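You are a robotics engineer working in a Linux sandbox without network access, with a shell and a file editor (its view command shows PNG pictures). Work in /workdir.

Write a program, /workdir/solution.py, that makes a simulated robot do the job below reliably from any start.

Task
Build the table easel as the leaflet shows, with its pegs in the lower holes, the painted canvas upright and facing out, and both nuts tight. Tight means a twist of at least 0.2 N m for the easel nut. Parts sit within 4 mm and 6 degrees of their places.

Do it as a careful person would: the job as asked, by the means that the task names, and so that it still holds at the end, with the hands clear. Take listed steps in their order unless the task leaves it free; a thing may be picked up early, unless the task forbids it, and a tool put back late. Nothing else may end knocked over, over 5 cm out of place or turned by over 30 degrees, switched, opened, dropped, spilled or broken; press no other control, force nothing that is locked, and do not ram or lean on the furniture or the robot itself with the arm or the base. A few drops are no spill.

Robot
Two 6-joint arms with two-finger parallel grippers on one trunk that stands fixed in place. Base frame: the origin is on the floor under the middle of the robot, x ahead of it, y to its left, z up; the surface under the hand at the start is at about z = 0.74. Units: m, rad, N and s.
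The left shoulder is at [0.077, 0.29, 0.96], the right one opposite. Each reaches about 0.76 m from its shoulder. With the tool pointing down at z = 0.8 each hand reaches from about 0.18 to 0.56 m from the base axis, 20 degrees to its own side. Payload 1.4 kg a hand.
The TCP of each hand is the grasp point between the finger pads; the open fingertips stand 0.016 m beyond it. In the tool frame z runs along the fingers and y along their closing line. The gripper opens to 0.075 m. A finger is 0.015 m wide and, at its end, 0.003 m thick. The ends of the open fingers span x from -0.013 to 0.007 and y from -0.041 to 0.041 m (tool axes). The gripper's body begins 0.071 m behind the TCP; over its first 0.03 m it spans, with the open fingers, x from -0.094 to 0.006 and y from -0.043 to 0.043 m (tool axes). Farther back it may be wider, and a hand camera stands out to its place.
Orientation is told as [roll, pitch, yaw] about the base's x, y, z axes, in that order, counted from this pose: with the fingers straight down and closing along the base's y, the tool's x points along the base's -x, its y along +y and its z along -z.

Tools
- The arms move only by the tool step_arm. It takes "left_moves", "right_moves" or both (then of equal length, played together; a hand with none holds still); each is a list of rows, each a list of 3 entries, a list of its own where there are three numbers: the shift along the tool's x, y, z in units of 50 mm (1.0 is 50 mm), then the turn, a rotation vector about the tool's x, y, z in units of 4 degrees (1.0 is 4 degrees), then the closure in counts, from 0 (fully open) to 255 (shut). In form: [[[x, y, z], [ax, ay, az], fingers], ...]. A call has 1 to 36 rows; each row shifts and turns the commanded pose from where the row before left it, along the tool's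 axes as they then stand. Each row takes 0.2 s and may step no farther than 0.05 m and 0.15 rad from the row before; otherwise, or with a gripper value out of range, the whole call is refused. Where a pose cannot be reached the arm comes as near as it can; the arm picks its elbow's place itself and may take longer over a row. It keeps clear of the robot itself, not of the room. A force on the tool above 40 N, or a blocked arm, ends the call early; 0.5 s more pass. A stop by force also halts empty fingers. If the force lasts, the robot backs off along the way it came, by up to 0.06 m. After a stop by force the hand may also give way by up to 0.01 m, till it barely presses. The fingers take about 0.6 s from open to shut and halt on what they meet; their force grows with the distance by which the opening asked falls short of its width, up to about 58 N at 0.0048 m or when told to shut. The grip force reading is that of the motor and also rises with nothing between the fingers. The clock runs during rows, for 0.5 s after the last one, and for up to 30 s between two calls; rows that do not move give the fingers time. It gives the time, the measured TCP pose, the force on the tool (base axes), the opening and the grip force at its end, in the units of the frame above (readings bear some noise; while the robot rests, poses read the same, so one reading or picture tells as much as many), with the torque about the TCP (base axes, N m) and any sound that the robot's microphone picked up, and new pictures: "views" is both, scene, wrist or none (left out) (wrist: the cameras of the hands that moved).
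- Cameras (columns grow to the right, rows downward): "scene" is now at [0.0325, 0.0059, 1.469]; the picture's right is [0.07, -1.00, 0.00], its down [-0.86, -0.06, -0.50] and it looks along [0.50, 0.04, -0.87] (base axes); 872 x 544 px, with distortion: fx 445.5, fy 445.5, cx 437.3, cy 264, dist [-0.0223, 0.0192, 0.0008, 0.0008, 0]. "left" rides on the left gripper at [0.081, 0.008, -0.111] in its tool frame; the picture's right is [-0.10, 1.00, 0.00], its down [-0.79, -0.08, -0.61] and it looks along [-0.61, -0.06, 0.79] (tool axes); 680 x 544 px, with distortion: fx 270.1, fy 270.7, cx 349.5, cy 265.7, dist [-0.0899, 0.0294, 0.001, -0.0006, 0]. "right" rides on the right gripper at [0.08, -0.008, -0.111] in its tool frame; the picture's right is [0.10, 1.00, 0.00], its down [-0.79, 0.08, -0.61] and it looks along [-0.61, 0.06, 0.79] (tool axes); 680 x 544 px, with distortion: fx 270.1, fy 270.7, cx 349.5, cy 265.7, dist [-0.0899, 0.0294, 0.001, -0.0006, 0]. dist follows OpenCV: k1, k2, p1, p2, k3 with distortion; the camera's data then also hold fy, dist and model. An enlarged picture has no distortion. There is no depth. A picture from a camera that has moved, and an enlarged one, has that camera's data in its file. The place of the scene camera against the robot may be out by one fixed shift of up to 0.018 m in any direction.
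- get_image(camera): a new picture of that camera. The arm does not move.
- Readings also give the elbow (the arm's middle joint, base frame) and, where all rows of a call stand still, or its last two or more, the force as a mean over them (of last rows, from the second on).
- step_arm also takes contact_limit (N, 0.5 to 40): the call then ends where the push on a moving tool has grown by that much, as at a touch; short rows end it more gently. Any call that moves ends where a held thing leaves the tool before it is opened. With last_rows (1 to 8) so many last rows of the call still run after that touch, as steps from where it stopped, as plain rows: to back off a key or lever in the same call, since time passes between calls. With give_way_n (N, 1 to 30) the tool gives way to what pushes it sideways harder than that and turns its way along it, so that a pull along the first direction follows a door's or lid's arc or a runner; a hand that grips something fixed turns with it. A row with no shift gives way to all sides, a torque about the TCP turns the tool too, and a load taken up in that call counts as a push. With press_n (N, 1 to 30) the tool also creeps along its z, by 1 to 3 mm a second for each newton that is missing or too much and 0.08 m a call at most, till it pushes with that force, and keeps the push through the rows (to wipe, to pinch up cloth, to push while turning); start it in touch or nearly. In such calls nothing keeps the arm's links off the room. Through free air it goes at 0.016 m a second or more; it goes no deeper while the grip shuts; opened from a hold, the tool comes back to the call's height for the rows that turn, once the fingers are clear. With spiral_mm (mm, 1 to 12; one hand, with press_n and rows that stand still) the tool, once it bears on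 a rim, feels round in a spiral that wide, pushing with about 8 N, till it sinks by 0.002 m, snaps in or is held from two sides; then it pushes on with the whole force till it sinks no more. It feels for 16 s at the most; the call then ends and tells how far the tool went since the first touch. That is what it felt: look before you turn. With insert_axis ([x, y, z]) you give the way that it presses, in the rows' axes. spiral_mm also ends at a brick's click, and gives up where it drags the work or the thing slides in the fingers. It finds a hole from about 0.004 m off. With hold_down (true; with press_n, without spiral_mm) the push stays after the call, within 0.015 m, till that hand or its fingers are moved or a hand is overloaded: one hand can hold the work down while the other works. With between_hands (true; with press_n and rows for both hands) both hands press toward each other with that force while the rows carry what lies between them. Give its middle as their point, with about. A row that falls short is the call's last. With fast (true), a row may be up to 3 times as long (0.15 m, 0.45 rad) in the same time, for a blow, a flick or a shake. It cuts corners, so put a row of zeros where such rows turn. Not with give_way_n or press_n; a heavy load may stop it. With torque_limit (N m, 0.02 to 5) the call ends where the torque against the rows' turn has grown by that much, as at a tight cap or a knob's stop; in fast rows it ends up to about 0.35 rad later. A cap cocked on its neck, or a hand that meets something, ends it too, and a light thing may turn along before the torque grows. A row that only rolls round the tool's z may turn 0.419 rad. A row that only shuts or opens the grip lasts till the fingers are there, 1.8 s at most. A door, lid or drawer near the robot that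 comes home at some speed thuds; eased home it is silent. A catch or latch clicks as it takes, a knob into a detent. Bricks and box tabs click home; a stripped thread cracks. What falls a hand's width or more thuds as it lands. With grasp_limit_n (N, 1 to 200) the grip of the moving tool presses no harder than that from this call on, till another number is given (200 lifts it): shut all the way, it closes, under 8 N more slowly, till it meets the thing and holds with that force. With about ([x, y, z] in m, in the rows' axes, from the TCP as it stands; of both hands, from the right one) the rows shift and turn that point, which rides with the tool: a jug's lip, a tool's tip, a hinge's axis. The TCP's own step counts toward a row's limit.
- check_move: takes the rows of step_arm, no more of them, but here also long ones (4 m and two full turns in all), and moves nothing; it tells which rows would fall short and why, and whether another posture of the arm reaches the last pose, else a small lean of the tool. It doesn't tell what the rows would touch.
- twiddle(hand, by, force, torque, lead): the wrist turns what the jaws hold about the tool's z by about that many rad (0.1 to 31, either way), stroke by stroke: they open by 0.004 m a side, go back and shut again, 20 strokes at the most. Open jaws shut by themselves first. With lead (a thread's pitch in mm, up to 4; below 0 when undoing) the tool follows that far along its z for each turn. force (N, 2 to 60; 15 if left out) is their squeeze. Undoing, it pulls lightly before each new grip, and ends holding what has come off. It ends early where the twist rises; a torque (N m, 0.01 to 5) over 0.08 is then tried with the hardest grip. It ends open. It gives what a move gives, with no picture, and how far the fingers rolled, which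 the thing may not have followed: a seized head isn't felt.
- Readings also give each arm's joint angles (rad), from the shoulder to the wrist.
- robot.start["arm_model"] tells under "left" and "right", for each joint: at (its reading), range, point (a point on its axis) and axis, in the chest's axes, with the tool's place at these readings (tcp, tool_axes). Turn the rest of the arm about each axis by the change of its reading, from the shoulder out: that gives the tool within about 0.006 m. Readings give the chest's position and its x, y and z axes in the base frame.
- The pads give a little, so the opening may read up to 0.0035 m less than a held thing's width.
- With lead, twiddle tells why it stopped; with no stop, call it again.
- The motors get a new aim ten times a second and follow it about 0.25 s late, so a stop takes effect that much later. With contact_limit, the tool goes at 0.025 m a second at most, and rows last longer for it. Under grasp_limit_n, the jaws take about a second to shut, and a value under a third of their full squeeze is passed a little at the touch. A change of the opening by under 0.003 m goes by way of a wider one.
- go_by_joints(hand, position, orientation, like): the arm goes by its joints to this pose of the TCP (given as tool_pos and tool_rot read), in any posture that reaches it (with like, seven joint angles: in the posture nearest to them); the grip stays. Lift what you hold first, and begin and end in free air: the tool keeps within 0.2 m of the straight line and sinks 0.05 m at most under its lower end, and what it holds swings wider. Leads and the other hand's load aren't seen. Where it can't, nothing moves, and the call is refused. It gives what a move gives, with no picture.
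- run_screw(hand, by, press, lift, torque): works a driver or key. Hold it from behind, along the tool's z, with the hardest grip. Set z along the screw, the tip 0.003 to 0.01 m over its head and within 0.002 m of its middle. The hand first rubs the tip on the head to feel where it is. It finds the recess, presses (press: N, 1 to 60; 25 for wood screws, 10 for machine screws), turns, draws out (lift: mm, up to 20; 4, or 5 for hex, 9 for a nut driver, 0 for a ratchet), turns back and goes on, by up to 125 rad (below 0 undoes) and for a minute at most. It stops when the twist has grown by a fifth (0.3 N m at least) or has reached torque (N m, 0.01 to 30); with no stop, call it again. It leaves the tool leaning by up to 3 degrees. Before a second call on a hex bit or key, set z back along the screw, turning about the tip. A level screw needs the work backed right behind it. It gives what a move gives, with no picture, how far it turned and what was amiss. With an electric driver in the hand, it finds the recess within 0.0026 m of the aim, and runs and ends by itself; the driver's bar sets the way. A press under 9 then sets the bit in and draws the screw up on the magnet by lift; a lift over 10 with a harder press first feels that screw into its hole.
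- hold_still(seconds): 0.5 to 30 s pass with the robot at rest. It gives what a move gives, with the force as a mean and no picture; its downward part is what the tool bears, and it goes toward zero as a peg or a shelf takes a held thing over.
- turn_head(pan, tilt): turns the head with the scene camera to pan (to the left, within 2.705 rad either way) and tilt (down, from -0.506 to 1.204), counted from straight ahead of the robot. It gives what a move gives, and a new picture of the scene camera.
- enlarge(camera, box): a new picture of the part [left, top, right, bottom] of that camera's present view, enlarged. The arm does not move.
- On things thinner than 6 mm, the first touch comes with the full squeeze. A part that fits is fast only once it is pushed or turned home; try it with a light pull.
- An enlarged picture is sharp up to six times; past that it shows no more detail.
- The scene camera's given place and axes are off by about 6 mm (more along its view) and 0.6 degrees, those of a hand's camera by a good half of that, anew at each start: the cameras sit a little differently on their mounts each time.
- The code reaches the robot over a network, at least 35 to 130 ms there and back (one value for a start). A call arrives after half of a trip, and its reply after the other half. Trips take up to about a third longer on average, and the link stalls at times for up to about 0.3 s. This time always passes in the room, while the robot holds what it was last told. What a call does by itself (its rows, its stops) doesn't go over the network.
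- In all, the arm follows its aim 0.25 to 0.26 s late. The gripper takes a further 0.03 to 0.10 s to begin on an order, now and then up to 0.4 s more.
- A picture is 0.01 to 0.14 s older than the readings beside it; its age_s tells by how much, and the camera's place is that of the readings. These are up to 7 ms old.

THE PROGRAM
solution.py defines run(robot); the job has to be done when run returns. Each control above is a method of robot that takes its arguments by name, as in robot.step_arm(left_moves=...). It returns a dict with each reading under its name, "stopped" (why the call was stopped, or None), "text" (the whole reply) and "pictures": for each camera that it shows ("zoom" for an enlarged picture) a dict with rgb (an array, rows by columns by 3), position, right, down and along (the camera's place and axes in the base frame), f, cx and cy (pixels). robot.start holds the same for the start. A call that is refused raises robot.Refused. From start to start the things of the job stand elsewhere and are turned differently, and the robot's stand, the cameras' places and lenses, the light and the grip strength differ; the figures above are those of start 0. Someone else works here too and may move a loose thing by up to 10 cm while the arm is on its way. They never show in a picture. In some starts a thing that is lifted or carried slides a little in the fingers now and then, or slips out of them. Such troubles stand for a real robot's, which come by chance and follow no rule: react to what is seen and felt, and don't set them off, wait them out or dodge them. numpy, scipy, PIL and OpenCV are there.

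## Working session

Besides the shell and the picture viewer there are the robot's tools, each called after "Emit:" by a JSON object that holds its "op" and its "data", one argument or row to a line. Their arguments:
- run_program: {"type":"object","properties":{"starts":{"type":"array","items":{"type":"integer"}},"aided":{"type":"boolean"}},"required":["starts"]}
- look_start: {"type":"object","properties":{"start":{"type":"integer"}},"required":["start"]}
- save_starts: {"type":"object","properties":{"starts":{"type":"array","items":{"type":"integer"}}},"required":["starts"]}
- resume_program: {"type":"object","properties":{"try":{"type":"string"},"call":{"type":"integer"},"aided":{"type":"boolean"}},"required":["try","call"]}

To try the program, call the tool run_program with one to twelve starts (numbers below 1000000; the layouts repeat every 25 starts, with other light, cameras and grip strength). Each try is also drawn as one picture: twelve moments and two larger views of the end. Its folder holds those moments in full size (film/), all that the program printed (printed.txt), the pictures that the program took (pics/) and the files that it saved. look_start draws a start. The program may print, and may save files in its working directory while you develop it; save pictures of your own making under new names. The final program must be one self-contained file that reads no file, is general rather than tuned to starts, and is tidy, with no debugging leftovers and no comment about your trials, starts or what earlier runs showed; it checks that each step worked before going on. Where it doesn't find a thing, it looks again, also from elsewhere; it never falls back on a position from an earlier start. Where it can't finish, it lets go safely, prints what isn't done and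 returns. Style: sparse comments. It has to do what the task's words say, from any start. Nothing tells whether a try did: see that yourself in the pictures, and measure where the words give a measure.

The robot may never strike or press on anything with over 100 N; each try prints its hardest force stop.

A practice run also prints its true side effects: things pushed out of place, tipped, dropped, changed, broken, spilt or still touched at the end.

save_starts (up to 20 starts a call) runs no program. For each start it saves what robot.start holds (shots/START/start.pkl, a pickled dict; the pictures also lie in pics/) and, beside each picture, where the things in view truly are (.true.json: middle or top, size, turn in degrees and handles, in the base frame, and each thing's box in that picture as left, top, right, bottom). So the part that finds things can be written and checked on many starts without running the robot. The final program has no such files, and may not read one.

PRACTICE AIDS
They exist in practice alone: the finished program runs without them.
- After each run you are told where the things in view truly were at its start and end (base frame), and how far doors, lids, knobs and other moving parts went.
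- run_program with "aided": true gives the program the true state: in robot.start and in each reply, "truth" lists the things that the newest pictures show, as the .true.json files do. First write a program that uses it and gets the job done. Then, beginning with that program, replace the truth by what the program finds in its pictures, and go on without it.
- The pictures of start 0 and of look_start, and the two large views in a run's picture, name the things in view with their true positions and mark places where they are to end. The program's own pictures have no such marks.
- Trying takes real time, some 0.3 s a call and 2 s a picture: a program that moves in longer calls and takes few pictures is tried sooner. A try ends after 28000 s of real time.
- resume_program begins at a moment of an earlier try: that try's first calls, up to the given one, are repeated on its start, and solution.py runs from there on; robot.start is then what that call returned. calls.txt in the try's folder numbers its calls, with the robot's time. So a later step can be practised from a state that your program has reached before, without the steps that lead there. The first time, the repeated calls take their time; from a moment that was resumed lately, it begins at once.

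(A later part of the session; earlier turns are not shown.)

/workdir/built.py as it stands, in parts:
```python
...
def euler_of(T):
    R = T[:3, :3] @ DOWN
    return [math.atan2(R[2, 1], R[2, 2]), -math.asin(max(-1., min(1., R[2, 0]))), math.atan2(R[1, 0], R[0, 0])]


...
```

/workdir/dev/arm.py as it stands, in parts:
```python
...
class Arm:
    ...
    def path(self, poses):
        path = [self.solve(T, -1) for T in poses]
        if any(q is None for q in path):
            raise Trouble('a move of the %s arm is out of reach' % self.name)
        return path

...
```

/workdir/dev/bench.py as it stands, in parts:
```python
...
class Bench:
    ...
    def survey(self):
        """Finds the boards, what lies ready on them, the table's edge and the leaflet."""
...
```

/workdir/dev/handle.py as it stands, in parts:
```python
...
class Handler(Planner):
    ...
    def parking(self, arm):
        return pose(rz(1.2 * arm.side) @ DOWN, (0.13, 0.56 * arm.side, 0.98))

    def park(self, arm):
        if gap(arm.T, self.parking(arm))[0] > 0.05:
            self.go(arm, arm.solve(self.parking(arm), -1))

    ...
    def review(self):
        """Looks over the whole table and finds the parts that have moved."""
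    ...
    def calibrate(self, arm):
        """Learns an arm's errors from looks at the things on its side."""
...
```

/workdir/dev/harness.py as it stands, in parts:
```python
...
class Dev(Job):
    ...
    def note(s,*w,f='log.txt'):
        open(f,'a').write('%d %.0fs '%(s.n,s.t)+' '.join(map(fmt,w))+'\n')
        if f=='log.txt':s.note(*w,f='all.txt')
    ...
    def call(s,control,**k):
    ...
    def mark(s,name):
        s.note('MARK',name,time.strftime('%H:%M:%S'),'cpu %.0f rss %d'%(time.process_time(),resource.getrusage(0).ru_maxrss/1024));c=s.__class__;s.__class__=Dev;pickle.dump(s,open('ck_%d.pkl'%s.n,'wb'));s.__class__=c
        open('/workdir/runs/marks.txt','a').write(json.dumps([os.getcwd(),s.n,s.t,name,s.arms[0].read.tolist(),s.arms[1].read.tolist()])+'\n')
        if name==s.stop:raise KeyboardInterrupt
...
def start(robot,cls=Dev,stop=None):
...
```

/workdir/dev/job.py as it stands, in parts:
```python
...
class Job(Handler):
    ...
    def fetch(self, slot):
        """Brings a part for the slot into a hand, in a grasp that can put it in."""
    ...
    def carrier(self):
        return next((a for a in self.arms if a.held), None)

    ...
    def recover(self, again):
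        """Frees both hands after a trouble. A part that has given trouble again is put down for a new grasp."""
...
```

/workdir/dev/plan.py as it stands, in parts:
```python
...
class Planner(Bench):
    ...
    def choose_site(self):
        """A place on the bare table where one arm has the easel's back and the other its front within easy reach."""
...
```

```bash
cd /workdir/dev; sed -n 360,700p job.py; cat harness.py
```

```text
        """Tilted a little, it takes the upright far from the hand first, and then leads that one along."""
        hand = inv(arm.held.T)[0, 3]
        far, near = sorted(slot.on, key=lambda s: s.T[0, 3] * hand)
        for base in (far, near):
            self.guide(slot, base, math.copysign(TILT, far.T[0, 3]))
            self.enter(arm, above=0.003 if base is far else 0.002)
        self.guide(slot)
        self.home(arm, 2.5)

    lay_head = lay_ledge

    def lay_canvas(self, arm, slot):
        arm.line(self.tool_at(arm, 0.013, (0, -0.004)))
        self.inspect(arm, 0.013)
        arm.settle(self.tool_at(arm, 0.013, (0, -0.003)), (1.5, 1, 1.5), 0.7, 3, arm.held.T)
        arm.line(self.tool_at(arm, 0.003, (0, -0.002)), 0.02, False)
        self.home(arm, 2)

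    def stroke(self, start, end, out, sink=0.):
        """Tool poses that turn around a stud from one angle to another."""
        n = int(abs(end - start) / 0.13) + 1
        return [self.aim(out - sink * k / n) @ pose(rz(start + (end - start) * k / n)) @ self.hold for k in range(1, n + 1)]

    def angle(self, arm):
        return (yaw_of(inv(self.aim()) @ arm.T @ inv(self.hold)) - 1) % -(2 * np.pi) + 1

    def height(self, nut, eyes):
        """How far a nut is seen to stand above the head rail."""
        head = self.slots[9].part
        self.shaken(0.7)
        self.belief.loosen(head, spread((0.1, 0.1, 0.02), (0.3, 0.05, 0.2)), self.aim())
        self.belief.loosen(nut, spread((0.1, 0.1, 0.8), (0.3, 0.3, 0)))
        seen, missed = self.watch(eyes, [nut, head, self.slot.on[0].part], nut.world, 0.07)
        if missed:
            self.relocate()
            seen, missed = self.watch(eyes, [nut, head, self.slot.on[0].part], nut.world, 0.07)
        self.note('height', (inv(head.world) @ nut.world)[:3, 3] * 1000, offset(self.aim(), nut.world)[:3] * 1000, len(seen), len(missed))
        return (inv(head.world) @ nut.world)[2, 3] - head.shape.high[2] if seen >= {nut, head} else None

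    def holds_on(self, arm, angle):
        """Pulls lightly at the nut, and tells whether the head rail comes along with it."""
        upright, mouth = self.slot.on[0], self.slot.mouth
        for pull in (0.0045, 0.007):
            arm.line(self.stroke(angle, angle, mouth + pull)[0], 0.015, False)
            self.belief.loosen(upright.part, spread((0, 0, 2.5), 0))
            height = self.height(arm.held, self.eyes)
            if height is None or not mouth - 0.0003 < height < mouth + 0.0015:
                break
        self.belief.loosen(upright.part, spread((0, 0, 4), 0))
        self.belief.insist(upright.part, upright.on[0].part, FLOOR, spread((300, 300, 0.2), 300))
        self.note('pulled', pull, self.miss(arm), arm.force)
        return height is not None and height < mouth + 0.0007

    def start_nut(self, arm, span):
        """Sets the nut on its stud and turns it, till a light pull shows that the thread has taken."""
        nut, mouth = arm.held, self.slot.mouth
        for aside in 0.6 * TRIES[1:]:
            arm.line(self.tool_at(arm, mouth + 0.005), 0.03)
            self.shaken(0.7)
            self.align(arm, mouth + 0.005, 0.9)
            self.hold = inv(nut.T)
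            arm.settle(self.tool_at(arm, mouth + 0.002, aside), (0.4, 0.4, 1.5), 0.5, 4, nut.T)
            arm.line(self.tool_at(arm, mouth - 0.001, aside), 0.015, False)
            out = self.shove(arm, mouth - 0.0005, 1.5)
            if out < mouth - 0.003:
                continue
            arm.push(self.stroke(0, -span, out, 0.0005), -1.5 * self.aim()[:3, 2], nut.T[:3, 3])
            if self.holds_on(arm, -span):
                arm.push(self.stroke(-span, -span, out) * 3, -1.5 * self.aim()[:3, 2], nut.T[:3, 3])
                return
            arm.follow(arm.path(self.stroke(-span, 0, mouth + 0.005)))
        raise Trouble('the nut does not take the thread')

    def regrip(self, arm, nut, angle, force):
        """Opens, turns the hand back around the nut and grips it again; gives the nut's height."""
        for _ in range(3):
            arm.grip(0.037)
            out = max(0, offset(self.aim(), nut.world)[2])
            arm.follow(arm.path(self.stroke(self.angle(arm), angle, out)))
            height = self.height(nut, [arm])
            goal = self.stroke(angle, angle, offset(self.aim(), nut.world)[2])[0]
            for within, tries in ((1.2, 2), (2.5, 3)):
                arm.settle(goal, within, within, tries, inv(self.hold))
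            arm.grip(0, force)
            if 0.021 < arm.opening < 0.029:
                return height
        if height is None:
            self.threaded, self.unsure = None, True
            self.forget(nut)
        raise Trouble('the fingers missed the nut')

    def run_down(self, arm, nut, span):
        for _ in range(int(4 + 55 / span)):
            height = self.regrip(arm, nut, 0, 28)
            path = arm.path(self.stroke(0, -span, offset(self.aim(), nut.world)[2], 0.00017 * span))
            arm.anchor()
            stopped = arm.send(arm.aims(path)[0], torque_limit=0.12)['stopped']
            nut.T = nut.T @ shift(z=0.00017 * self.angle(arm))
            self.note('stroke', self.angle(arm), arm.opening)
            if stopped and (height or 0) < 0.0015:
                return
        raise Trouble('the nut does not come down')

    def twist(self, arm, goal):
        """Turns the gripped nut on in small steps; tells whether it has come to stand the twist."""
        axis, out = self.aim()[:3, 2], offset(self.aim(), arm.T @ inv(self.hold))[2]
        felt = [0.1, 0.1]
        while np.mean(felt[-2:]) < goal and self.angle(arm) > -0.65 and len(felt) < 24:
            poses = self.stroke(self.angle(arm), self.angle(arm) - 0.045, out) * 3
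            reply = arm.push(poses, 0 * EZ, (0, 0, 0), (0.06 - np.mean(felt[-2:])) * axis)
            felt.append(np.array(reply[arm.name + '_moment']) @ axis)
            self.note('twist', felt[-1], math.degrees(self.angle(arm)), arm.force, (inv(self.aim()) @ arm.T @ inv(self.hold))[:3, 3] * 1000)
        return np.mean(felt[-2:]) >= goal

    def lay_nut(self, arm, slot):
        nut = arm.held
        high, low = slot.arc(Room(arm, self.built_before(slot, self.easel)), self.aim(), inv(nut.T), 0.036)
        span = min(high - low - 0.15, 3.3)
        self.belief.attach(self.slots[9].part, slot.on[0].part)
        self.start_nut(arm, span)
        self.belief.attach(nut, slot.on[0].part)
        arm.held, self.threaded = None, nut
        arm.grip(0.037)
        self.mark('started')

    def tighten(self, arm, nut):
        arm.grip(0.037)
        room = self.beside(arm, self.stroke(self.angle(arm), 0, 0) + self.stroke(0, -0.8, 0))
        if not any(self.steady(room, [s.part for s in self.slots[1:3]], grasps) for grasps in (GRASPS['foot'], PRESSES)):
            raise Trouble('the easel cannot be held down')
        for goal in (0.4, 0.4, 0.38, 0.35, 0.33):
            self.regrip(arm, nut, -0.1, 200)
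            if self.twist(arm, goal):
                arm.grip(0.037)
                self.back_off(arm, 0.037)
                return self.unsteady()
        raise Trouble('the nut does not get tight')

    def best_hold(self, slot, near):
        """The arm, the tool pose on the nut and the length of stroke that run it down soonest."""
        options = []
        for arm, grasp in itertools.product(self.arms, TWIRLS):
            high, low = slot.arc(Room(arm, self.built_before(slot, self.easel)), self.aim(), grasp.T, 0.036)
            span = min(high - low - 0.15, 3.3)
            if span > 0.6:
                cost = 3 / span + 0.3 * (arm not in near) + 0.3 * grasp.cost + self.failures[arm, 'twirl']
                options.append((cost, arm, pose(rz(high - 0.1)) @ grasp.T, span))
        if not options:
            raise Trouble('the nut is not to be reached')
        best = min(options, key=lambda o: o[0])
        self.note('twirl', best[1].name, best[3], best[2][2, :3])
        return best[1:]

    def screw(self, slot):
        """Runs down and tightens the nut that has taken its thread."""
        nut = self.threaded
        self.guide(slot)
        near = [a for a in self.arms if gap(a.T, nut.world)[0] < 0.025]
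        arm, hold, span = self.best_hold(slot, near)
        for other in near:
            self.back_off(other, 0.037)
        self.hold, self.tried = hold, (arm, 'twirl')
        self.belief.turn(nut, pose(rz(-yaw_of(inv(self.aim()) @ nut.world))))
        self.park(self.other(arm))
        out = offset(self.aim(), nut.world)[2]
        above = Room(arm, self.solids()).way_out(self.stroke(-span / 2, -span / 2, out)[0], 0.037, far=0.03)
        self.go(arm, arm.path([self.stroke(-span / 2, -span / 2, out + 0.016)[0] if above is None else above])[0], 0.037)
        self.glance(arm, nut)
        self.height(nut, [arm, None])
        arm.line(self.stroke(-span / 2, -span / 2, offset(self.aim(), nut.world)[2])[0])
        self.run_down(arm, nut, span)
        self.mark('seated')
        self.tighten(arm, nut)
        slot.part, self.threaded = nut, None

    def carrier(self):
        return next((a for a in self.arms if a.held), None)

    def fill(self, slot):
        if self.carrier() and self.carrier().held.kind != slot.kind:
            if not self.lay_aside(self.carrier()):
                raise Trouble('there is no place to put the %s down' % self.carrier().held.kind)
        if not (self.carrier() or self.threaded):
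            if self.unsure:
                return self.review()
            if slot.kind in ('rail', 'foot') and self.make_room(slot):
                return
            self.turned(self.fetch(slot), slot)
            self.mark('holds ' + slot.kind)
        arm = self.carrier()
        if arm:
            if slot.on and self.slot is not slot:
                self.present(arm, slot)
            getattr(self, 'lay_' + slot.kind)(arm, slot)
        if self.threaded:
            self.screw(slot)
        elif slot.on:
            self.release(arm, slot)
        self.slot, self.tried, self.troubles = None, None, 0
        self.mark('done ' + slot.kind)

    def withdraw(self, arm):
        """Draws the held part back out along its way in."""
        out = self.slot.shifts[0][:3, 3] @ self.slot.key[:3, 2]
        if self.miss(arm)[2] < out - 0.003 and np.abs(self.miss(arm)[:2]).max() < 0.03:
            self.shove(arm, out, -0.5)

    def recover(self, again):
        """Frees both hands after a trouble. A part that has given trouble again is put down for a new grasp."""
        if self.tried:
            self.failures[self.tried] += 0.7
        for arm in self.arms:
            arm.grip(0, 45) if arm.held else arm.anchor()
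            if arm.held and not arm.holding():
                self.note('dropped', arm.held.kind, arm.T[:3, 3])
                lost, arm.held, self.unsure = arm.held, None, True
                self.forget(lost)
        arm, slot = self.carrier(), self.slot
        if arm and slot:
            self.withdraw(arm)
        self.slot = None
        self.unsteady()
        for idle in self.arms:
            if idle is not arm and self.room(idle).gap(idle.q, idle.opening) < 0.006:
                idle.grip(idle.opening + 0.012)
                self.back_off(idle, idle.opening)
        if self.slots[0].part:
            self.park(self.other(arm) if arm else self.arms[1])
            self.shaken(3)
            self.relocate()
        if arm and again:
            self.lay_aside(arm)

    def build(self):
        if self.site is None:
            self.prepare()
        mend = False
        while slot := next((s for s in self.slots if s.part is None), None):
            try:
                if mend:
                    mend = False
                    self.recover(self.troubles % 2 == 0)
                    self.mark('recovered')
                self.fill(slot)
            except Trouble as trouble:
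                self.report(trouble)
                self.note('TROUBLE', trouble)
                self.mark('trouble')
                self.troubles += 1
                mend = True
                if self.troubles > 7:
                    raise
        for arm in self.arms:
            self.park(arm)
        self.mark('finished')

    def astray(self):
        """The parts that a last look does not show in their places."""
        self.shaken()
        self.relocate()
        built = [s.part for s in self.slots]
        fits = self.look(None, [[part] for part in built], apply(self.easel, (0, 0, 0.12)), 0.42)
        return [part.kind for part, fit in zip(built, fits) if fit.count > 40 and fit.quality < 0.4]

    def set_down(self, arm):
        """Puts the held part wherever it can rest."""
        part = arm.held
        places = [(0, self.boards[1].world @ CANVAS_STAND)] if part.kind == 'canvas' else self.places(part, True)
        for _, W in sorted(places, key=lambda p: -p[0]):
            if self.holds(part.kind, W, [(arm, self.present_grasp(arm))], [part]):
                return self.put_down(arm, W)

    def lower(self, arm):
        """Takes the held part straight down till it touches, and lets go of it."""
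        arm.anchor()
        path = [arm.solve(shift(z=-z) @ arm.T, -1) for z in np.arange(0.004, 0.3, 0.004)]
        arm.send(arm.aims(list(itertools.takewhile(lambda q: q is not None, path)) or [arm.q])[0], contact_limit=6)
        self.let_go(arm)

    def give_up(self):
        """Leaves nothing in the hands, and takes them away."""
        self.deadline = NEVER
        steps = [lambda arm: self.recover(False) if arm is self.arms[0] else None,
                 lambda arm: arm.held and self.set_down(arm), lambda arm: arm.held and self.lower(arm), self.park]
        for step, arm in itertools.product(steps, self.arms):
                step(arm)


def run(robot):
    job = Job(robot)
    try:
        job.build()
        astray = job.astray()
    except Exception as trouble:
        job.give_up()
        print('Stopped, as %s. Not done: %s.' % (trouble, ', '.join(s.kind for s in job.slots if s.part is None) or 'the last look'))
    else:
        print('Not seen in place: %s.' % ', '.join(astray) if astray else 'The easel is built.')
import resource,pickle,glob,os,time,traceback,json
from job import *
import util
np.set_printoptions(precision=4,suppress=True,linewidth=190)
T0=time.time();LIMIT=[3900]
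def fmt(w):
    if isinstance(w,np.ndarray) and w.shape==(6,): return '[%.1f %.1f %.1f|%.1f %.1f %.1f]'%(*(w[:3]*1e3),*np.degrees(w[3:]))
    if isinstance(w,(float,np.floating)): return '%.4g'%w
    return str(w)
class Dev(Job):
    def __init__(s,robot):
        s.n=0;s.t=0;s.pic=0;s.last=None;s.tr=[];super().__init__(robot)
    def note(s,*w,f='log.txt'):
        open(f,'a').write('%d %.0fs '%(s.n,s.t)+' '.join(map(fmt,w))+'\n')
        if f=='log.txt':s.note(*w,f='all.txt')
    def report(s,t):pass
    def call(s,control,**k):
        if time.time()-T0>LIMIT[0]:s.note('REAL TIME UP');raise KeyboardInterrupt
        r=super().call(control,**k);s.n+=1;s.t=r.get('time_s',s.t)
        if r.get('stopped'):s.note('STOPPED',control,r['stopped'])
        if 'left_tool_pos' in r:
            s.reply={k:v for k,v in r.items() if k!='pictures'}
            extra=[l for l in r['text'].split('\n') if any(w in l.lower() for w in('sound','click','thud','crack','heard'))]
            if extra:s.note('SOUND',extra)
            open('replies.txt','a').write(f'--- {s.n} {control}\n'+r['text']+'\n')
        return r
    def trace(s,view,group,fit):
        if s.last is not view:s.pic+=1;s.tr=[];s.last=view
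        s.tr.append(fit.trace);r=group[0]
        if fit.count:s.note('  pic',s.pic,'+'.join(t.kind for t in group[:2])+('..' if len(group)>2 else ''),'OK' if fit.good else 'BAD','n%d q%.2f c%.1f'%(fit.count,fit.quality,fit.cost),offset(fit.prior,fit.W),f='all.txt')
        os.makedirs('ov',exist_ok=True);im=util.overlay(view,s.tr)
        cv2.imwrite('ov/%03d.jpg'%s.pic,im[:,:,::-1],[1,85])
    def __getstate__(s):
        return {k:v for k,v in s.__dict__.items() if k not in('robot','last','tr')}|dict(last=None,tr=[])
    def mark(s,name):
        s.note('MARK',name,time.strftime('%H:%M:%S'),'cpu %.0f rss %d'%(time.process_time(),resource.getrusage(0).ru_maxrss/1024));c=s.__class__;s.__class__=Dev;pickle.dump(s,open('ck_%d.pkl'%s.n,'wb'));s.__class__=c
        open('/workdir/runs/marks.txt','a').write(json.dumps([os.getcwd(),s.n,s.t,name,s.arms[0].read.tolist(),s.arms[1].read.tolist()])+'\n')
        if name==s.stop:raise KeyboardInterrupt
def refresh(j):
    for o,n in zip(j.slots,easel_slots()):
        o.__class__=n.__class__;o.__dict__.update({k:v for k,v in n.__dict__.items() if k not in('part','on')})
    for a in j.arms:a.angles=getattr(a,'angles',None) or j.reply[a.name+'_joint angles']
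    for t in j.things:t.shape=SHAPES[t.kind]
    j.failures=collections.Counter();j.tried=None;j.moves=collections.Counter();j.deadline=3000
    j.shown=getattr(j,'shown',set());j.chance=getattr(j,'chance',None) or np.random.default_rng(0)
    j.board_home=getattr(j,'board_home',j.boards[1].world.copy())
    if isinstance(j.threaded,tuple):j.threaded=j.threaded[1]
def start(robot,cls=Dev,stop=None):
    if robot.start.get('time_s',1)==0: j=cls(robot)
    else:
        q=np.r_[read_joints(robot.start,'left'),read_joints(robot.start,'right')];st=os.getcwd().split('_start')[-1].split('_')[0]
        M=[m for m in map(json.loads,open('/workdir/runs/marks.txt')) if m[0].split('_start')[-1].split('_')[0]==st and os.path.exists(f'{m[0]}/ck_{m[1]}.pkl')]
        d,n=min(M[::-1],key=lambda m:np.abs(np.r_[m[4],m[5]]-q).max()+1e-4*abs(m[2]-robot.start.get('time_s',m[2])))[:2]
        j=pickle.load(open(f'{d}/ck_{n}.pkl','rb'));j.__class__=cls;j.robot=robot;refresh(j);j.note('RESUMED',d,n)
    j.stop=stop;t0=time.time()
    try:j.build();j.note('ASTRAY',j.astray())
    except KeyboardInterrupt:pass
    except Exception:
        j.note(traceback.format_exc());print(traceback.format_exc()[-200:]);j.stop=None;j.mark('failed')
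        try:j.give_up();j.note('GAVE UP')
        except KeyboardInterrupt:pass
    print('end',j.n,'%.0f s sim, %.0f s real'%(j.t,time.time()-t0))
    return j
```

```bash
cd /workdir/dev; cat plan.py
```

```text
import copy
import heapq
import itertools
from bench import *

FINGERTIP = (-0.003, 0, 0.016)
PADDING = np.r_[np.tile((0.016 - FINGER[:, 2]) * 0.035, 2), np.full(len(PALM), 0.004)]
NEVER = math.inf
PIVOT = mm(z=117)
PLATE = (SAME, Shape([(-300, 170, -431, 431, 788, 860)]))


class Grasp:
    """A tool pose T in a part's frame that has the point (mm) between the pads, depth mm along the fingers."""

    def __init__(self, point, close, down, tilt, width, cost=0., depth=16., spare=14.):
        R = np.array([np.cross(close, down), close, down]).T @ ry(math.radians(tilt))
        self.T = pose(R, np.array(point) / 1000 - R @ (FINGERTIP[0], 0, depth / 1000))
        self.width, self.open, self.cost = width / 1000, (width + spare * (width > 0)) / 1000, cost + (tilt / 60) ** 2
        self.final, self.skew, self.slant = self, 0., 0.

    def aslant(self, axis, degrees):
        """This grasp leant about a bar's length, the lower fingertip as high as before; good for a short carry."""
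        other = copy.copy(self)
        other.final, other.slant = other, abs(math.radians(degrees))
        tip = shift(*apply(self.T, FINGERTIP))
        other.T = shift(z=0.3 * self.width * other.slant) @ tip @ pose(rot(math.radians(degrees) * axis)) @ inv(tip) @ self.T
        other.cost = self.cost + 5 * other.slant
        return other

    def askew(self, degrees):
        """This grasp leant about the canvas's top edge: a pinch that lines the canvas up with the pads as it comes free."""
        other = copy.copy(self)
        other.skew = math.radians(degrees)
        other.T = PIVOT @ pose(rx(other.skew)) @ inv(PIVOT) @ self.T
        other.open, other.cost = self.open + 0.008 + 0.02 * other.skew, self.cost + (other.skew / 0.15) ** 2
        return other


def from_above(spots, close, width, low, tilts=(0, 15, 30, 40, 50, 60)):
    return [Grasp((x, y, low + 7 * abs(math.sin(math.radians(a)))), c * close, -EZ, a, width, cost)
            for x, y, cost in spots for c in (1, -1) for a in sorted({s * a for a in tilts for s in (1, -1)})]


def both_sides(spots, y=0.):
    return list(dict.fromkeys((s * x, y, cost) for x, cost in spots for s in (1, -1)))


GRASPS = {
    'rail': from_above(both_sides([(0, 0), (28, 0.2), (88, 0.8)]), EY, 30, 4),
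    'foot': from_above([(0, 30, 0), (0, -30, 0.8), (0, -52, 1.2), (0, 96, 0.6)], EX, 32, 4),
    'ledge': from_above(both_sides([(0, 0), (30, 0.2), (55, 0.4), (68, 0.5), (79, 0.6), (89, 0.8)], -9), EY, 46, 2.5, (0, 15, 30, 40, 46, 50.5, 53)),
    'head': from_above(both_sides([(0, 0), (25, 0.2), (50, 0.5), (74, 0.9)], -8), EY, 44, 4.5),
    'nut': [g for a in np.arange(0, 3.1, np.pi / 12) for g in from_above([(0, 0, 0)], rz(a) @ EY, 25.7, 3.5, (0, 12, 24, 36, 44, 50))],
    'upright': [Grasp((0, 0, z), c * EX, d * EY, a, 18, abs(z - 95) / 100, 7) for z in (75, 95, 120, 145) for c in (1, -1) for d in (1, -1)
                for a in range(-40, 41, 10)]
    + [Grasp((0, 0, z), c * EX, d * EY, 0, 18, 1.5, 12.5) for z in (75, 110, 145) for c in (1, -1) for d in (1, -1)],
    'peg': from_above([(0, -10, 0), (0, -13, 0.2)], EX, 13, -3.2, (0, 15, 25, 35, 42, 50)),
    'canvas': [Grasp((x, 0, 114), c * EY, -EZ, a, 14, abs(x) / 100, 8, 10) for x in (-84, -30, -15, 0, 15, 30, 84) for c in (1, -1)
               for a in range(-70, 71, 10)],
}
ASLANT = {kind: [g.aslant(axis, s * a) for g in GRASPS[kind] for a in angles for s in (1, -1)]
          for kind, axis, angles in (('rail', EX, (8, 15)), ('foot', EY, (8, 15)), ('ledge', EX, (5, 9)), ('head', EX, (7, 13)))}
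TWIRLS = [Grasp((0, 0, 3.5 + 7 * abs(math.sin(math.radians(a)))), EY, -EZ, a, 25.7) for a in range(-48, 49, 6)]
PRESSES = [g for a in np.arange(0, 3.1, np.pi / 6)
           for g in from_above([(0, 60.8, 0), (0, 40, 0.1), (0, 24, 0.3), (0, 92, 0.7), (0, -45, 0.5)], rz(a) @ EY, 0, 18, (0, 15, 30, 45))]
PINCHES = {g: [g.askew(b) for b in (7, 12, 17)] for g in GRASPS['canvas']}
HOOKS = [g.askew(b) for g in GRASPS['canvas'] for b in range(8, 51, 7)]


class Room:
    """What an arm has to keep clear of: solids and, if given, the other arm's balls."""

    def __init__(self, arm, solids, other=None):
        self.arm, self.solids, self.other = arm, list(solids), other

    def gap(self, q, opening, load=None, limit=0.04):
        """The least distance of the arm, and of the balls that it carries, from the room and from itself."""
        arm, own = self.arm, hand_balls(opening)
        own[:, 3] += PADDING
        own = own if load is None else np.vstack([own, load])
        hand = moved(arm.pose(q), own)
        links = moved(arm.base.T, link_balls(arm.side, q)) + (0, 0, 0, 0.006)
        balls = np.vstack([hand, links])
        least = ball_gap(hand, links[:12], clearance(balls, self.solids, limit))
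        if hand[:, 0].min() < 0.26:
            least = clearance(np.vstack([moved(fk(arm.side, q - arm.zero.q), own), links[10:]]), [PLATE], least, 0)
        return least if self.other is None else ball_gap(balls, self.other, least + 0.008) - 0.008

    def cost(self, T, opening, load=None, least=0.0012):
        """How awkward a tool pose is."""
        q = self.arm.solve(T, 0.035)
        if q is None:
            return NEVER
        gap = self.gap(q, opening, load, 0.004)
        if gap < least:
            return NEVER
        margin = min((q - LOW).min(), (HIGH - q).min(), (q[2] + 1.33) * 0.4)
        return 0.04 / margin + max(0, 0.003 - gap) * 300

    def way_out(self, T, opening, load=None, far=0.045, ways=None):
        """A pose that the tool can back off to in a straight line, or None."""
        for way in ways or (unit(EZ - T[:3, 2]), EZ, -T[:3, 2], unit(0.4 * EZ - T[:3, 2] * (1, 1, 0))):
            if all(self.cost(shift(*way * far * k) @ T, opening, load, least) < NEVER for k, least in ((1, 0.0035), (0.6, 0.001), (0.3, 0.001))):
                return shift(*way * far) @ T
        return None

    def route(self, start, goal, opening, load=None):
        """Joint angles that lead from start to goal with room to spare, or None."""
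        ends = [(q, self.gap(q, opening, load)) for q in (start, goal)]
        for room, tries in ((0.028, 60), (0.016, 200), (0.009, 500)):
            def spare(q):
                need = min([room] + [g - max(0.001, 0.3 * g) + 140 * room ** 2 * np.abs(q - end) @ LEVER for end, g in ends])
                return self.gap(q, opening, load, 0.07) - need

            if found := self.explore(start, goal, spare, tries):
                return found
        return None

    def explore(self, start, goal, spare, tries):
        """Grows a tree of moves from either end, first straight back and up, till the two meet."""
        def free(a, b):
            length, at = np.abs(b - a) @ LEVER, 0.
            while at < length:
                room = spare(a + (b - a) * at / length)
                if room < 0:
                    return False
                at += max(room, 0.004) + 0.004
            return True

        if free(start, goal):
            return [start, goal]
        rng = np.random.default_rng(tries)
        trees = [[(start, None)], [(goal, None)]]
        low, high = np.maximum(LOW + 0.1, (-1.7, -0.9, -1.2, -2.6, -9, -9)), np.minimum(HIGH - 0.1, (1.7, 1.2, 9, 9, 9, 9))
        for k in range(tries):
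            grown, other = trees[k % 2], trees[1 - k % 2]
            near = grown[-1] if k < 16 else grown[rng.integers(len(grown))]
            T = self.arm.pose(near[0])
            if k < 16 or k % 8 < 2:
                aim = self.arm.solve(shift(*0.05 * unit(EZ - T[:3, 2] + rng.normal(0, 0.4, 3))) @ T)
            else:
                aim = near[0] + rng.normal(0, 0.25, 6) + (0, -0.25, 0, 0, 0, 0) if k % 8 < 6 else rng.uniform(low, high)
            if aim is None:
                continue
            aim = np.clip(aim, np.minimum(low, grown[0][0]), np.maximum(high, grown[0][0]))
            near = min(grown, key=lambda n: np.abs(n[0] - aim) @ LEVER)
            aim = near[0] + (aim - near[0]) * min(1, 0.3 / (np.abs(aim - near[0]) @ LEVER + 1e-9))
            if spare(aim) < 0 or not free(near[0], aim):
                continue
            grown.append((aim, near))
            meet = min(other, key=lambda n: np.abs(n[0] - aim) @ LEVER)
            if all(spare(aim + (meet[0] - aim) * t) > 0 for t in (0.5, 0.25, 0.75)) and free(aim, meet[0]):
                halves = [[], []]
                for half, node in ((halves[k % 2], grown[-1]), (halves[1 - k % 2], meet)):
                    while node:
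                        half.append(node[0])
                        node = node[1]
                return self.shortened(halves[0][::-1] + halves[1], free)
        return None

    @staticmethod
    def shortened(path, free):
        for _ in range(3):
            dense = [q for a, b in zip(path, path[1:]) for q in (a, (2 * a + b) / 3, (a + 2 * b) / 3)] + path[-1:]
            path, k = dense[:1], 0
            while k < len(dense) - 1:
                k = next((j for j in range(len(dense) - 1, k + 1, -1) if free(dense[k], dense[j])), k + 1)
                path.append(dense[k])
            path = path[::-1]
        return path[::-1]


def carried(kind, T):
    """The balls of a part that the tool holds at T in the part's frame."""
    return moved(inv(T), SKIN[kind])


FEET = [mm(x, -60.8) for x in (60, -60)]
FLOOR = SOCKET @ mm(z=4.6)
MIDDLE = mm(0, -60.8) @ FLOOR
TILT = 0.075
HALF_TURN = pose(rz(np.pi))


class Slot:
    """A part's place T in the easel's frame, the slots that it goes on, and the shifts (mm, own axes) by which it comes there.

    The part meets them at its point key, mouth mm before it is home."""

    def __init__(self, kind, T, shifts, on=(), key=(0, 0, 0), mouth=0., span=0.1, turns=(SAME,)):
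        self.kind, self.T, self.shifts, self.on, self.turns, self.part = kind, T, [mm(*s) for s in shifts], on, turns, None
        self.key, self.mouth, self.span = mm(*key) @ pose(rx(np.pi / 2 * (kind == 'peg'))), mouth / 1000, span

    def cost(self, room, easel, T, opening):
        """How awkward it is to put the part in with the tool at T in its frame."""
        W = easel @ self.T
        far = -math.copysign(0.06, T[0, 3])
        tilted = [shift(far, 0, self.mouth + 0.004) @ pose(ry(math.copysign(TILT, far))) @ shift(-far)] * (len(self.on) == 2)
        if any(room.arm.solve(W @ s @ T, 0.035) is None for s in self.shifts + tilted + [SAME]):
            return NEVER
        room = Room(room.arm, room.solids + [(W, SHAPES[self.kind])], room.other)
        cost = room.cost(W @ T, opening)
        if cost == NEVER or room.way_out(W @ T, opening, far=0.03) is None:
            return NEVER
        room.solids.pop()
        return max([cost] + [room.cost(W @ s @ T, opening - 0.008) for s in self.shifts])

    def best_turn(self, room, easel, T, opening):
        return min(self.turns, key=lambda turn: self.cost(room, easel, turn @ T, opening))


class Thread(Slot):
    """A nut's place, which the tool has to be able to turn around."""

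    def arc(self, room, W, T, opening):
        """The angles about the axis of W, from high to low, between which the tool can turn at T in that frame."""
        step = math.radians(10)
        fine = [all(room.cost(W @ mm(z=z) @ pose(rz(k * step)) @ T, opening, least=0.002) < NEVER for z in (12, 0)) for k in range(36)]
        run, best = 0, (0, 0)
        for k, ok in enumerate(fine + fine):
            run = (run + 1) * ok
            best = max(best, (min(run, 21), k))
        return best[1] * step, (best[1] - max(0, best[0] - 1)) * step

    def cost(self, room, easel, T, opening):
        high, low = self.arc(room, easel @ self.T, T, opening)
        return 2 / (high - low) if high - low > 0.8 else NEVER

    def best_turn(self, room, easel, T, opening):
        return pose(rz(self.arc(room, easel @ self.T, T, opening)[0] - 0.1))


def easel_slots():
    """The steps of the leaflet."""
    either, rolls = (SAME, HALF_TURN), [pose(ry(a)) for a in np.radians(np.arange(-75, 46, 15))]
    rail = Slot('rail', SAME, [(0, 0, 30)], turns=either)
    feet = [Slot('foot', T, [(0, 0, 36), (0, 0, 18)], [rail], (0, 60.8, 9), 9, 0.11) for T in FEET]
    uprights = [Slot('upright', f.T @ FLOOR, [(0, 0, 48), (0, 0, 25)], [f], (0, 0, 0), 27.7, 0.1, either) for f in feet]
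    pegs = [Slot('peg', u.T @ mm(0, -6, 62), [(0, -32, 0), (0, -14, 0)], [u], (0, 12, 0), 13, 0.07, rolls) for u in uprights]
    ledge = Slot('ledge', MIDDLE @ mm(z=68.5), [(0, 0, z) for z in (178, 150, 120, 90, 60, 30)], uprights, (0, 0, 0), 143.8, 0.17)
    canvas = Slot('canvas', MIDDLE @ mm(0, -13, 82.5), [(0, -16, 24), (0, -6, 12)], [ledge], (0, 0, 0), 8, 0.2)
    head = Slot('head', MIDDLE @ mm(z=212.3), [(0, 0, 40), (0, 0, 18)], uprights, (0, 0, 0), 20.7, 0.16)
    nuts = [Thread('nut', u.T @ mm(z=226.4), [(0, 0, 26)], [u], (0, 0, 0), 6.6, 0.07) for u in uprights]
    return [rail, *feet, *uprights, *pegs, ledge, canvas, head, *nuts]


SITE = Shape([(-118, 118, -143, 68, 0, 60)])
RESTING = {'head': mm(z=2.6) @ pose(rx(-0.2)), 'peg': mm(z=6.5), 'upright': mm(z=6) @ LYING}


DRAGS = {'rail': [(88, 0, 18), (-88, 0, 18)], 'foot': [(0, -53, 18), (0, 100, 18)], 'ledge': [(87, -7, 13.8), (-87, -7, 13.8)],
         'head': [(74, -8, 13.8), (-74, -8, 13.8)], 'nut': [(0, 0, 14)]}


def fingertip(arm, at, slant):
    """The pose in which shut fingers, slanted away from the shoulder, touch a point from above."""
    swing, pitch, roll = slant
    R = rz(math.atan2(at[1] - 0.3 * arm.side, at[0] - 0.06) + swing) @ ry(-pitch) @ rz(roll) @ DOWN
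    tips = moved(pose(R), hand_balls(0)[:2 * len(FINGER)])
    tips = tips[:, :3] - np.outer(tips[:, 3], EZ)
    return pose(R, at - tips[tips[:, 2].argmin()])


def trailed(W, shape, spot, step):
    """A part's pose after a spot on it has been drawn a short way, its far end trailing."""
    at = apply(W, spot)
    bar = (at - apply(W, shape.centre))[:2] * 2.3
    turn = (bar[0] * step[1] - bar[1] * step[0]) / (bar @ bar) if bar @ bar > 0.002 else 0
    return shift(*at + step) @ pose(rz(turn)) @ shift(*-at) @ W


def cover(T, points):
    """The chart's cells under the outline of some points."""
    hull = cv2.convexHull(((apply(T, points)[:, :2] - Chart.LOW) / Chart.CELL)[:, ::-1].astype(np.int32))
    return cv2.fillConvexPoly(np.zeros(Chart.SIZE, np.uint8), hull, 1) > 0


def depth(mask):
    return cv2.distanceTransform(mask.astype(np.uint8), cv2.DIST_L2, 3) * Chart.CELL


class Planner(Bench):
    """Chooses the easel's site, grasps, and places to put things down."""

    def __init__(self, robot):
        super().__init__(robot)
        self.slots, self.site, self.failures, self.moves = easel_slots(), None, collections.Counter(), collections.Counter()

    @property
    def easel(self):
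        return self.slots[0].part.world if self.slots[0].part else self.site

    def solids(self, but=()):
        return [t.solid for t in self.things if t not in but] + self.fixtures

    def room(self, arm, but=()):
        return Room(arm, self.solids(list(but) + [arm.held]), self.other(arm).balls())
< truncated lines 299-326 >
...l] + PINCHES.get(final, [])]
            tools = W @ np.reshape([g.T for g in grasps], (-1, 4, 4))
            room = Room(arm, around + [(W, SHAPES[kind])])
            for k in np.flatnonzero((strain(arm.side, inv(arm.base.T) @ tools, 0.02) < NEVER) & (tools[:, 2, 2] < -0.2)):
                grasp, T = grasps[k], tools[k]
                cost = room.cost(T, grasp.open)
                if cost < NEVER and room.way_out(T, grasp.open) is not None and self.lift(Room(arm, around), kind, W, grasp) is not None:
                    found[arm, grasp] = cost + grasp.cost - grasp.final.cost + self.failures[arm, grasp.final]
                    if len(found) >= enough:
                        return found
        return found

    @staticmethod
    def lift(room, kind, W, grasp):
        """Where the tool can go with a part that it has gripped at W, or None."""
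        T = W @ grasp.T
        if kind == 'canvas':
            return next((up for up in [shift(z=0.042) @ T] if room.cost(up, grasp.width) < NEVER), None)
        for way in (EZ, unit(2 * EZ - T[:3, 2] * (1, 1, 0)), unit(EZ - 2 * T[:3, 2] * (1, 1, 0))):
            if all(room.cost(shift(*way * far) @ T, grasp.width, carried(kind, grasp.T), least) < NEVER
                   for far, least in ((0.035, 0.003), (0.018, -0.002))):
                return shift(*way * 0.035) @ T
        return None

    def levels(self):
        """The heights of the table and of the boards, each with the distance of the chart's cells from its rim."""
        on_boards = [cover(b.world, b.shape.points) for b in self.boards]
        X = self.table.place(np.indices(Chart.SIZE).transpose(1, 2, 0))
        table = self.clear & ~on_boards[0] & ~on_boards[1] & (X[..., 0] > self.edge + 0.012)
        return [(TABLE, depth(table))] + [(TABLE + 0.006, depth(on)) for on in on_boards]

    def choose_site(self):
        """A place on the bare table where one arm has the easel's back and the other its front within easy reach."""
        inside, best = self.levels()[0][1], (NEVER, None)
        soles = np.vstack([apply(T, SKIN['foot'][::4, :3]) for T in FEET] + [SKIN['rail'][::4, :3] * 0.9])
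        for turn, x, y in itertools.product(range(0, 36, 5), np.arange(0.41, 0.56, 0.01), np.arange(-0.12, 0.18, 0.01)):
            site = pose(rz(math.radians(turn)), (x, y, TABLE))
            room = inside[self.table.cells(apply(site, soles))].min()
            cost = ((x - 0.435) / 0.04) ** 2 + ((y - 0.11) / 0.09) ** 2 + ((turn - 14 - 100 * y) / 9) ** 2
            cost += 0.04 / (min(room, 0.035) + 1e-4) + 100 * (room < 0.012)
            if cost < best[0]:
                best = min(best, (cost + 0.5 * len(self.blockers(site)), site), key=lambda b: b[0])
        return best[1]

    def places(self, part, outside):
        """Poses at which a part would lie flat and free, each with the room around it; outside the site, or else near it."""
        shape, chart = part.shape, self.table
        taken = cover(self.easel, SITE.points) & outside
        for thing in self.things:
            for hull in thing.shape.hulls[thing in self.boards:] if thing is not part else ():
                taken |= cover(thing.world, hull)
        rest = RESTING.get(part.kind, SAME)
        rest = shift(*-apply(rest, shape.centre) * (1, 1, 0)) @ rest
        outline = apply(rest, SKIN[part.kind][::3, :3])
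        grid = np.stack(np.meshgrid(np.arange(0.24, 0.67, 0.01), np.arange(-0.58, 0.6, 0.01), [0]), -1).reshape(-1, 3)
        grid = grid + self.chance.uniform(-0.005, 0.005, 3) * (1, 1, 0)
        apart, found = depth(~taken), []
        for z, inside in self.levels():
            spots = grid[np.minimum(inside, apart)[chart.cells(grid)] > 0.016]
            spots = spots[outside | (np.linalg.norm((spots - self.easel[:3, 3])[:, :2], axis=1) < 0.2)]
            for yaw in np.radians(np.arange(0, 360, 15) + self.chance.uniform(0, 15)) if len(spots) else ():
                at = chart.cells(spots[:, None] + outline @ rz(yaw).T)
                room = np.minimum(inside[at].min(1) + 0.004, apart[at].min(1))
                found += [(r, pose(rz(yaw), p + z * EZ) @ rest) for p, r in zip(spots, room) if r > 0.01]
        return list({(*np.round(W[:2, 3] / 0.03), round(yaw_of(W), 1)): (room, W) for room, W in sorted(found, key=lambda f: f[0])}.values())

    def stopover(self, part, starts, endings):
        """The cheapest way from a start to an ending by one or two places to put the part down: its cost and first leg; or None."""
        places = self.places(part, True) if starts else []
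        if not places:
            return None
        outside, places = len(places), places + self.places(part, False)
        banned = np.where((np.arange(len(places)) < outside) | (not self.to_come(part)), 0, NEVER).astype(np.float32)
        grasps = list(dict.fromkeys(GRASPS[part.kind] + [grasp for _, grasp in starts]))
        pairs, tools = list(itertools.product(self.arms, grasps)), np.array([grasp.T for grasp in grasps])
        link = np.array([np.concatenate([strain(a.side, inv(a.base.T) @ W @ tools) for a in self.arms]) for _, W in places], np.float32)
        heights, flat = np.array([W[2, 3] - TABLE for _, W in places]), pose(places[0][1][:3, :3])
        lowest = [(moved(flat @ grasp.T, hand_balls(grasp.open)) @ (0, 0, 1, -1) - PADDING).min() for _, grasp in pairs]
        link[heights[:, None] + lowest < 0.0012] = NEVER
        apart = np.array([gap(W, part.world) for _, W in places])
        lying = (1.2 + 0.008 / np.array([room for room, _ in places]) + apart[:, 0] + 5 * (apart < (0.025, 0.3)).all(1)).astype(np.float32)
        first, last = (np.array([costs.get(pair, NEVER) for pair in pairs], np.float32) for costs in (starts, endings))
        own = np.array([grasp.cost + self.failures[arm, grasp] for arm, grasp in pairs], np.float32)
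        later, sound = self.to_come(part), set()
        for stops in (1, 2):
            for _ in range(250):
                value, hops = last + own * 0.01, []
                for hop in range(stops):
                    useful = np.flatnonzero(value < NEVER)
                    onward = np.c_[link[:, useful] + value[useful], np.full(len(link), NEVER, np.float32)]
                    there = link + (lying + (0 if hop else banned) + onward.min(1) + 1.5 / ((onward < NEVER).sum(1, dtype=np.float32) + 0.1))[:, None]
                    hops.append((there.argmin(0), np.r_[useful, 0][onward.argmin(1)]))
                    value = there.min(0) + own
                k = (value + first).argmin()
                cost, legs = value[k] + first[k], []
                if cost == NEVER:
                    break
                for place_for, pair_for in hops[::-1]:
                    legs += [(place_for[k], k), (place_for[k], pair_for[place_for[k]])]
                    k = legs[-1][1]
                for leg in set(legs) - sound:
                    if self.holds(part.kind, places[leg[0]][1], [pairs[leg[1]]], [part], more=later if leg[0] < outside else ()):
                        sound.add(leg)
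                    else:
                        link[leg] = NEVER
                        lying[leg[0]] += 0.25
                        own[leg[1]] += 0.05
                if sound >= set(legs):
                    return cost, *pairs[legs[0][1]], places[legs[0][0]][1]
        return None

    def meeting(self, part, starts, endings):
        """The cheapest way from a start to an ending by a hand-over: its cost, the giver, both grasps and the part's pose; or None."""
        spots = np.random.default_rng(0).uniform((0.26, -0.25, 0.79, -2.4, -0.4), (0.5, 0.2, 1.0, -0.7, 0.4), (400, 5))
        poses = np.array([pose(rz(yaw) @ rx(lean), (x, y, z)) for x, y, z, yaw, lean in spots])
        around, options = self.solids([part]), []
        poses = poses[[clearance(moved(W, SKIN[part.kind]), around) > 0.03 for W in poses]]
        for (giver, first), (taker, last) in itertools.product(sorted(starts, key=starts.get)[:60], endings):
            if taker is not giver and ball_gap(moved(first.final.T, hand_balls(0.03)), moved(last.T, hand_balls(0.04)), 0.04) > 0.03:
                strains = sum(strain(a.side, inv(a.base.T) @ poses @ g.T, 0.15) for a, g in ((giver, first.final), (taker, last)))
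                cost = starts[giver, first] + first.final.cost + endings[taker, last] + self.failures[taker, last] + 1
                options += [(cost + strains[k], giver, first, last, poses[k]) for k in np.argsort(strains)[:12] if strains[k] < NEVER]
        for cost, giver, first, last, W in sorted(options, key=lambda o: o[0])[:400]:
            taker, q = self.other(giver), giver.solve(W @ first.final.T)
            if q is None or Room(giver, around).gap(q, 0.03) < 0.02:
                continue
            room = Room(taker, around + [(W, part.shape)], giver.balls(q, 0.03))
            if room.cost(W @ last.T, last.open) < NEVER and room.way_out(W @ last.T, last.open, far=0.06) is not None:
                if Room(giver, room.solids, taker.balls(taker.solve(W @ last.T), 0.03)).way_out(W @ first.final.T, 0.03) is not None:
                    return cost, giver, first, last, W
        return None

    def ease(self, canvas, W, endings):
        """The cost of getting the canvas from W into a grasp that can put it in, with a hand-over if need be."""
        starts = self.starts(canvas, W)
        return min((cost + min(endings.get((arm, grasp.final), NEVER), 5) for (arm, grasp), cost in starts.items()), default=99)

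    def draw_way(self, canvas, endings):
        """An arm, a hook on the canvas and the poses along which they draw its board a little nearer, if that is worth it; or None."""
        board, best = self.boards[1], (self.ease(canvas, canvas.world, endings) - 1, None)
        hooks = self.holds('canvas', canvas.world, list(itertools.product(self.arms, HOOKS)), [canvas]) if best[0] > 1 else {}
        places = {key: apply(inv(board.world) @ canvas.world @ key[1].T, FINGERTIP)[0] for key in hooks}
        built, skin = [s.part.solid for s in self.slots if s.part], SKIN[board.kind] + (0, 0, 0.006, 0)
        beside = [t.solid for t in self.loose() if t not in self.riders(board)]
        for x, far in itertools.product((-0.08, -0.03, 0, 0.03, 0.08), (0.033, 0.018)):
            arm, hook = min((k for k in hooks if abs(places[k] - x) < 0.02), key=hooks.get, default=(None, None))
            # Drawn off its middle, a board turns about as much as this.
            way = [board.world @ shift(y=-d) @ pose(rz(-x * d / 0.011)) for d in np.linspace(0, far, 8)]
            W = way[-1] @ inv(board.world) @ canvas.world
            if hook and np.less(gap(self.board_home, way[-1]), (0.038, 0.35)).all() and clearance(moved(way[-1], skin), built) > 0.004:
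                if Room(arm, built).cost(W @ mm(y=-15) @ hook.T, hook.open) < NEVER:
                    cost = self.ease(canvas, W, endings) + 10 * far + 2 * (clearance(moved(way[-1], skin), beside) < 0.001)
                    best = min(best, (cost, (arm, hook, way)), key=lambda b: b[0])
        return best[1]

    def riders(self, board):
        return [t for t in self.loose() if (np.abs(apply(inv(board.world), t.middle)) < board.shape.high)[:2].all()]

    def to_come(self, part):
        """The parts of the easel that will stand by the time this part is wanted."""
        slot = self.slot_for(part)
        return [(self.easel @ s.T, SHAPES[s.kind]) for s in self.slots[:self.slots.index(slot)] if s.part is None]

    def slot_for(self, part):
        return next(s for s in self.slots if s.kind == part.kind and s.part is None)

    def starts(self, part, W=None, enough=999, more=()):
        """The grasps in which a part can be taken where it lies; aslant only where few others can."""
        found = {}
        for grasps in (GRASPS[part.kind], ASLANT.get(part.kind, [])):
            if len(found) < min(enough, 4):
                found |= self.holds(part.kind, part.world if W is None else W, [(a, g) for a in self.arms for g in grasps], [part], enough, more)
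        return found

    def drag_way(self, part):
        """An arm, and the tool poses and part poses along which a fingertip draws a part to where it can be gripped; or None."""
        around, skin = self.solids([part]), SKIN[part.kind] + (0, 0, 0.003, 0)
        least = min(0.002, clearance(moved(part.world, skin), around) - 0.001)
        inside = depth(self.clear | (depth(~cover(part.world, part.shape.points)) < 0.012))
        slants = np.radians(list(itertools.product((0, 15, -15, 30, -30, 45, -45), (30, 42, 52, 60, 66), (0, 50, -50, 90, -90))))
        steps = 0.02 * np.array([rz(a) @ EX for a in np.arange(12) * np.pi / 6])
        queue, done, order = [], set(), itertools.count()

        def cost(arm, W, spot, slant):
            return Room(arm, around + [(W, part.shape)]).cost(fingertip(arm, apply(W, spot) + 0.006 * EZ, slant), 0)

        for arm, spot in itertools.product(self.arms, np.array(DRAGS.get(part.kind, [])) / 1000):
            costs = np.array([cost(arm, part.world, spot, s) + 0.3 * s[1] for s in slants])
            for k in np.argsort(costs)[:5]:
                start = fingertip(arm, apply(part.world, spot) + 0.006 * EZ, slants[k])
                if costs[k] < NEVER and Room(arm, self.solids()).way_out(start, 0) is not None:
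                    heapq.heappush(queue, (0.02 * costs[k], next(order), 0.02 * costs[k], arm, spot, k, [part.world]))
        while queue and len(done) < 900:
            _, _, far, arm, spot, k, way = heapq.heappop(queue)
            W, at = way[-1], apply(way[-1], spot)
            cell = (arm, *spot, *np.round(at[:2] / 0.018), round(yaw_of(W) / 0.2))
            if cell in done or cost(arm, W, spot, slants[k]) == NEVER:
                continue
            done.add(cell)
            turned = [shift(*at) @ pose(rz(a)) @ shift(*-at) @ W for a in (0, 0.12, -0.12)]
            if len(way) > 2 and all(len(self.starts(part, T, 3)) > 2 for T in turned + way[-2:-1]):
                return arm, [fingertip(arm, apply(T, spot), slants[k]) for T in way], way
            for step in steps:
                T = trailed(trailed(W, part.shape, spot, step / 2), part.shape, spot, step / 2)
                balls = moved(T, skin)
                room = clearance(balls, around, 0.012)
                if room > least and inside[self.table.cells(balls)].min() > 0.004:
                    more = far + 0.032 - room + (0.4 * np.linalg.norm(apply(way[-2], spot) - at + step) if len(way) > 1 else 0)
                    more += 8 * max(0, (apply(W, part.shape.centre) - at) @ step)
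                    ahead = math.hypot(*(at + step - (0.4, 0.1 * arm.side, 0))[:2])
                    heapq.heappush(queue, (more + 0.8 * ahead, next(order), more, arm, spot, k, way + [T]))
        return None

    def blockers(self, easel):
        return [t for t in self.loose() if t.kind != 'rail' and clearance(moved(t.world, SKIN[t.kind]) + (0, 0, 0.01, 0), [(easel, SITE)]) < 0]
```

```bash
cd /workdir; cat > solution.py <<'E'
import sys;sys.path.insert(0,'/workdir/dev')
from harness import *
LIMIT[0]=560
class T(Dev):
    def build(s):
        for arm in s.arms:
            P = s.parking(arm)
            s.call('go_by_joints', hand=arm.name, position=P[:3, 3].tolist(), orientation=euler_of(P))
            arm.command = ik(arm.side, P)
        s.survey()
        for arm in s.arms:
            s.calibrate(arm); s.park(arm)
        s.site = s.choose_site()
        s.mark('ready')
        for k in range(3):
            try:
                arm=s.fetch(s.slots[8]);s.note('HOLDS',arm and arm.name);s.mark('holds');break
            except Trouble as t:
                s.note('TROUBLE',t);s.recover(False)
                if not s.carrier():s.review()
        raise KeyboardInterrupt
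def run(robot): start(robot,T)
E
sed -n 295,330p dev/plan.py
```

```text
        return [t.solid for t in self.things if t not in but] + self.fixtures

    def room(self, arm, but=()):
        return Room(arm, self.solids(list(but) + [arm.held]), self.other(arm).balls())

    def loose(self, kind=None):
        built = [s.part for s in self.slots] + self.boards
        return [t for t in self.things if t not in built and kind in (None, t.kind)]

    def built_before(self, slot, easel):
        solids = [(easel @ s.T, SHAPES[s.kind]) for s in self.slots[:self.slots.index(slot)]]
        return solids + [t.solid for t in self.boards + self.loose('canvas') * (slot.kind != 'canvas')] + self.fixtures

    def endings(self, slot, easel, beside=()):
        """The cost of putting a slot's part in, for each arm and grasp that can."""
        found = {}
        for arm in self.arms:
            room = Room(arm, self.built_before(slot, easel) + [t.solid for t in beside])
            costs = {}
            for grasp in GRASPS[slot.kind]:
                key = round(grasp.T[2, 0], 3) if slot.kind == 'nut' else grasp
                if key not in costs:
                    costs[key] = min(slot.cost(room, easel, turn @ grasp.T, grasp.open - 0.004) for turn in slot.turns)
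                if costs[key] < NEVER:
                    found[arm, grasp] = costs[key] + grasp.cost
        return found

    def holds(self, kind, W, pairs, but=(), enough=999, more=()):
        """The cost of taking a part from W, or of putting it there, for those of the arms and grasps that can."""
        found, around = {}, self.solids(but) + list(more)
        for arm in self.arms:
            grasps = [g for a, final in pairs if a is arm for g in [final] + PINCHES.get(final, [])]
            tools = W @ np.reshape([g.T for g in grasps], (-1, 4, 4))
            room = Room(arm, around + [(W, SHAPES[kind])])
            for k in np.flatnonzero((strain(arm.side, inv(arm.base.T) @ tools, 0.02) < NEVER) & (tools[:, 2, 2] < -0.2)):
                grasp, T = grasps[k], tools[k]
```

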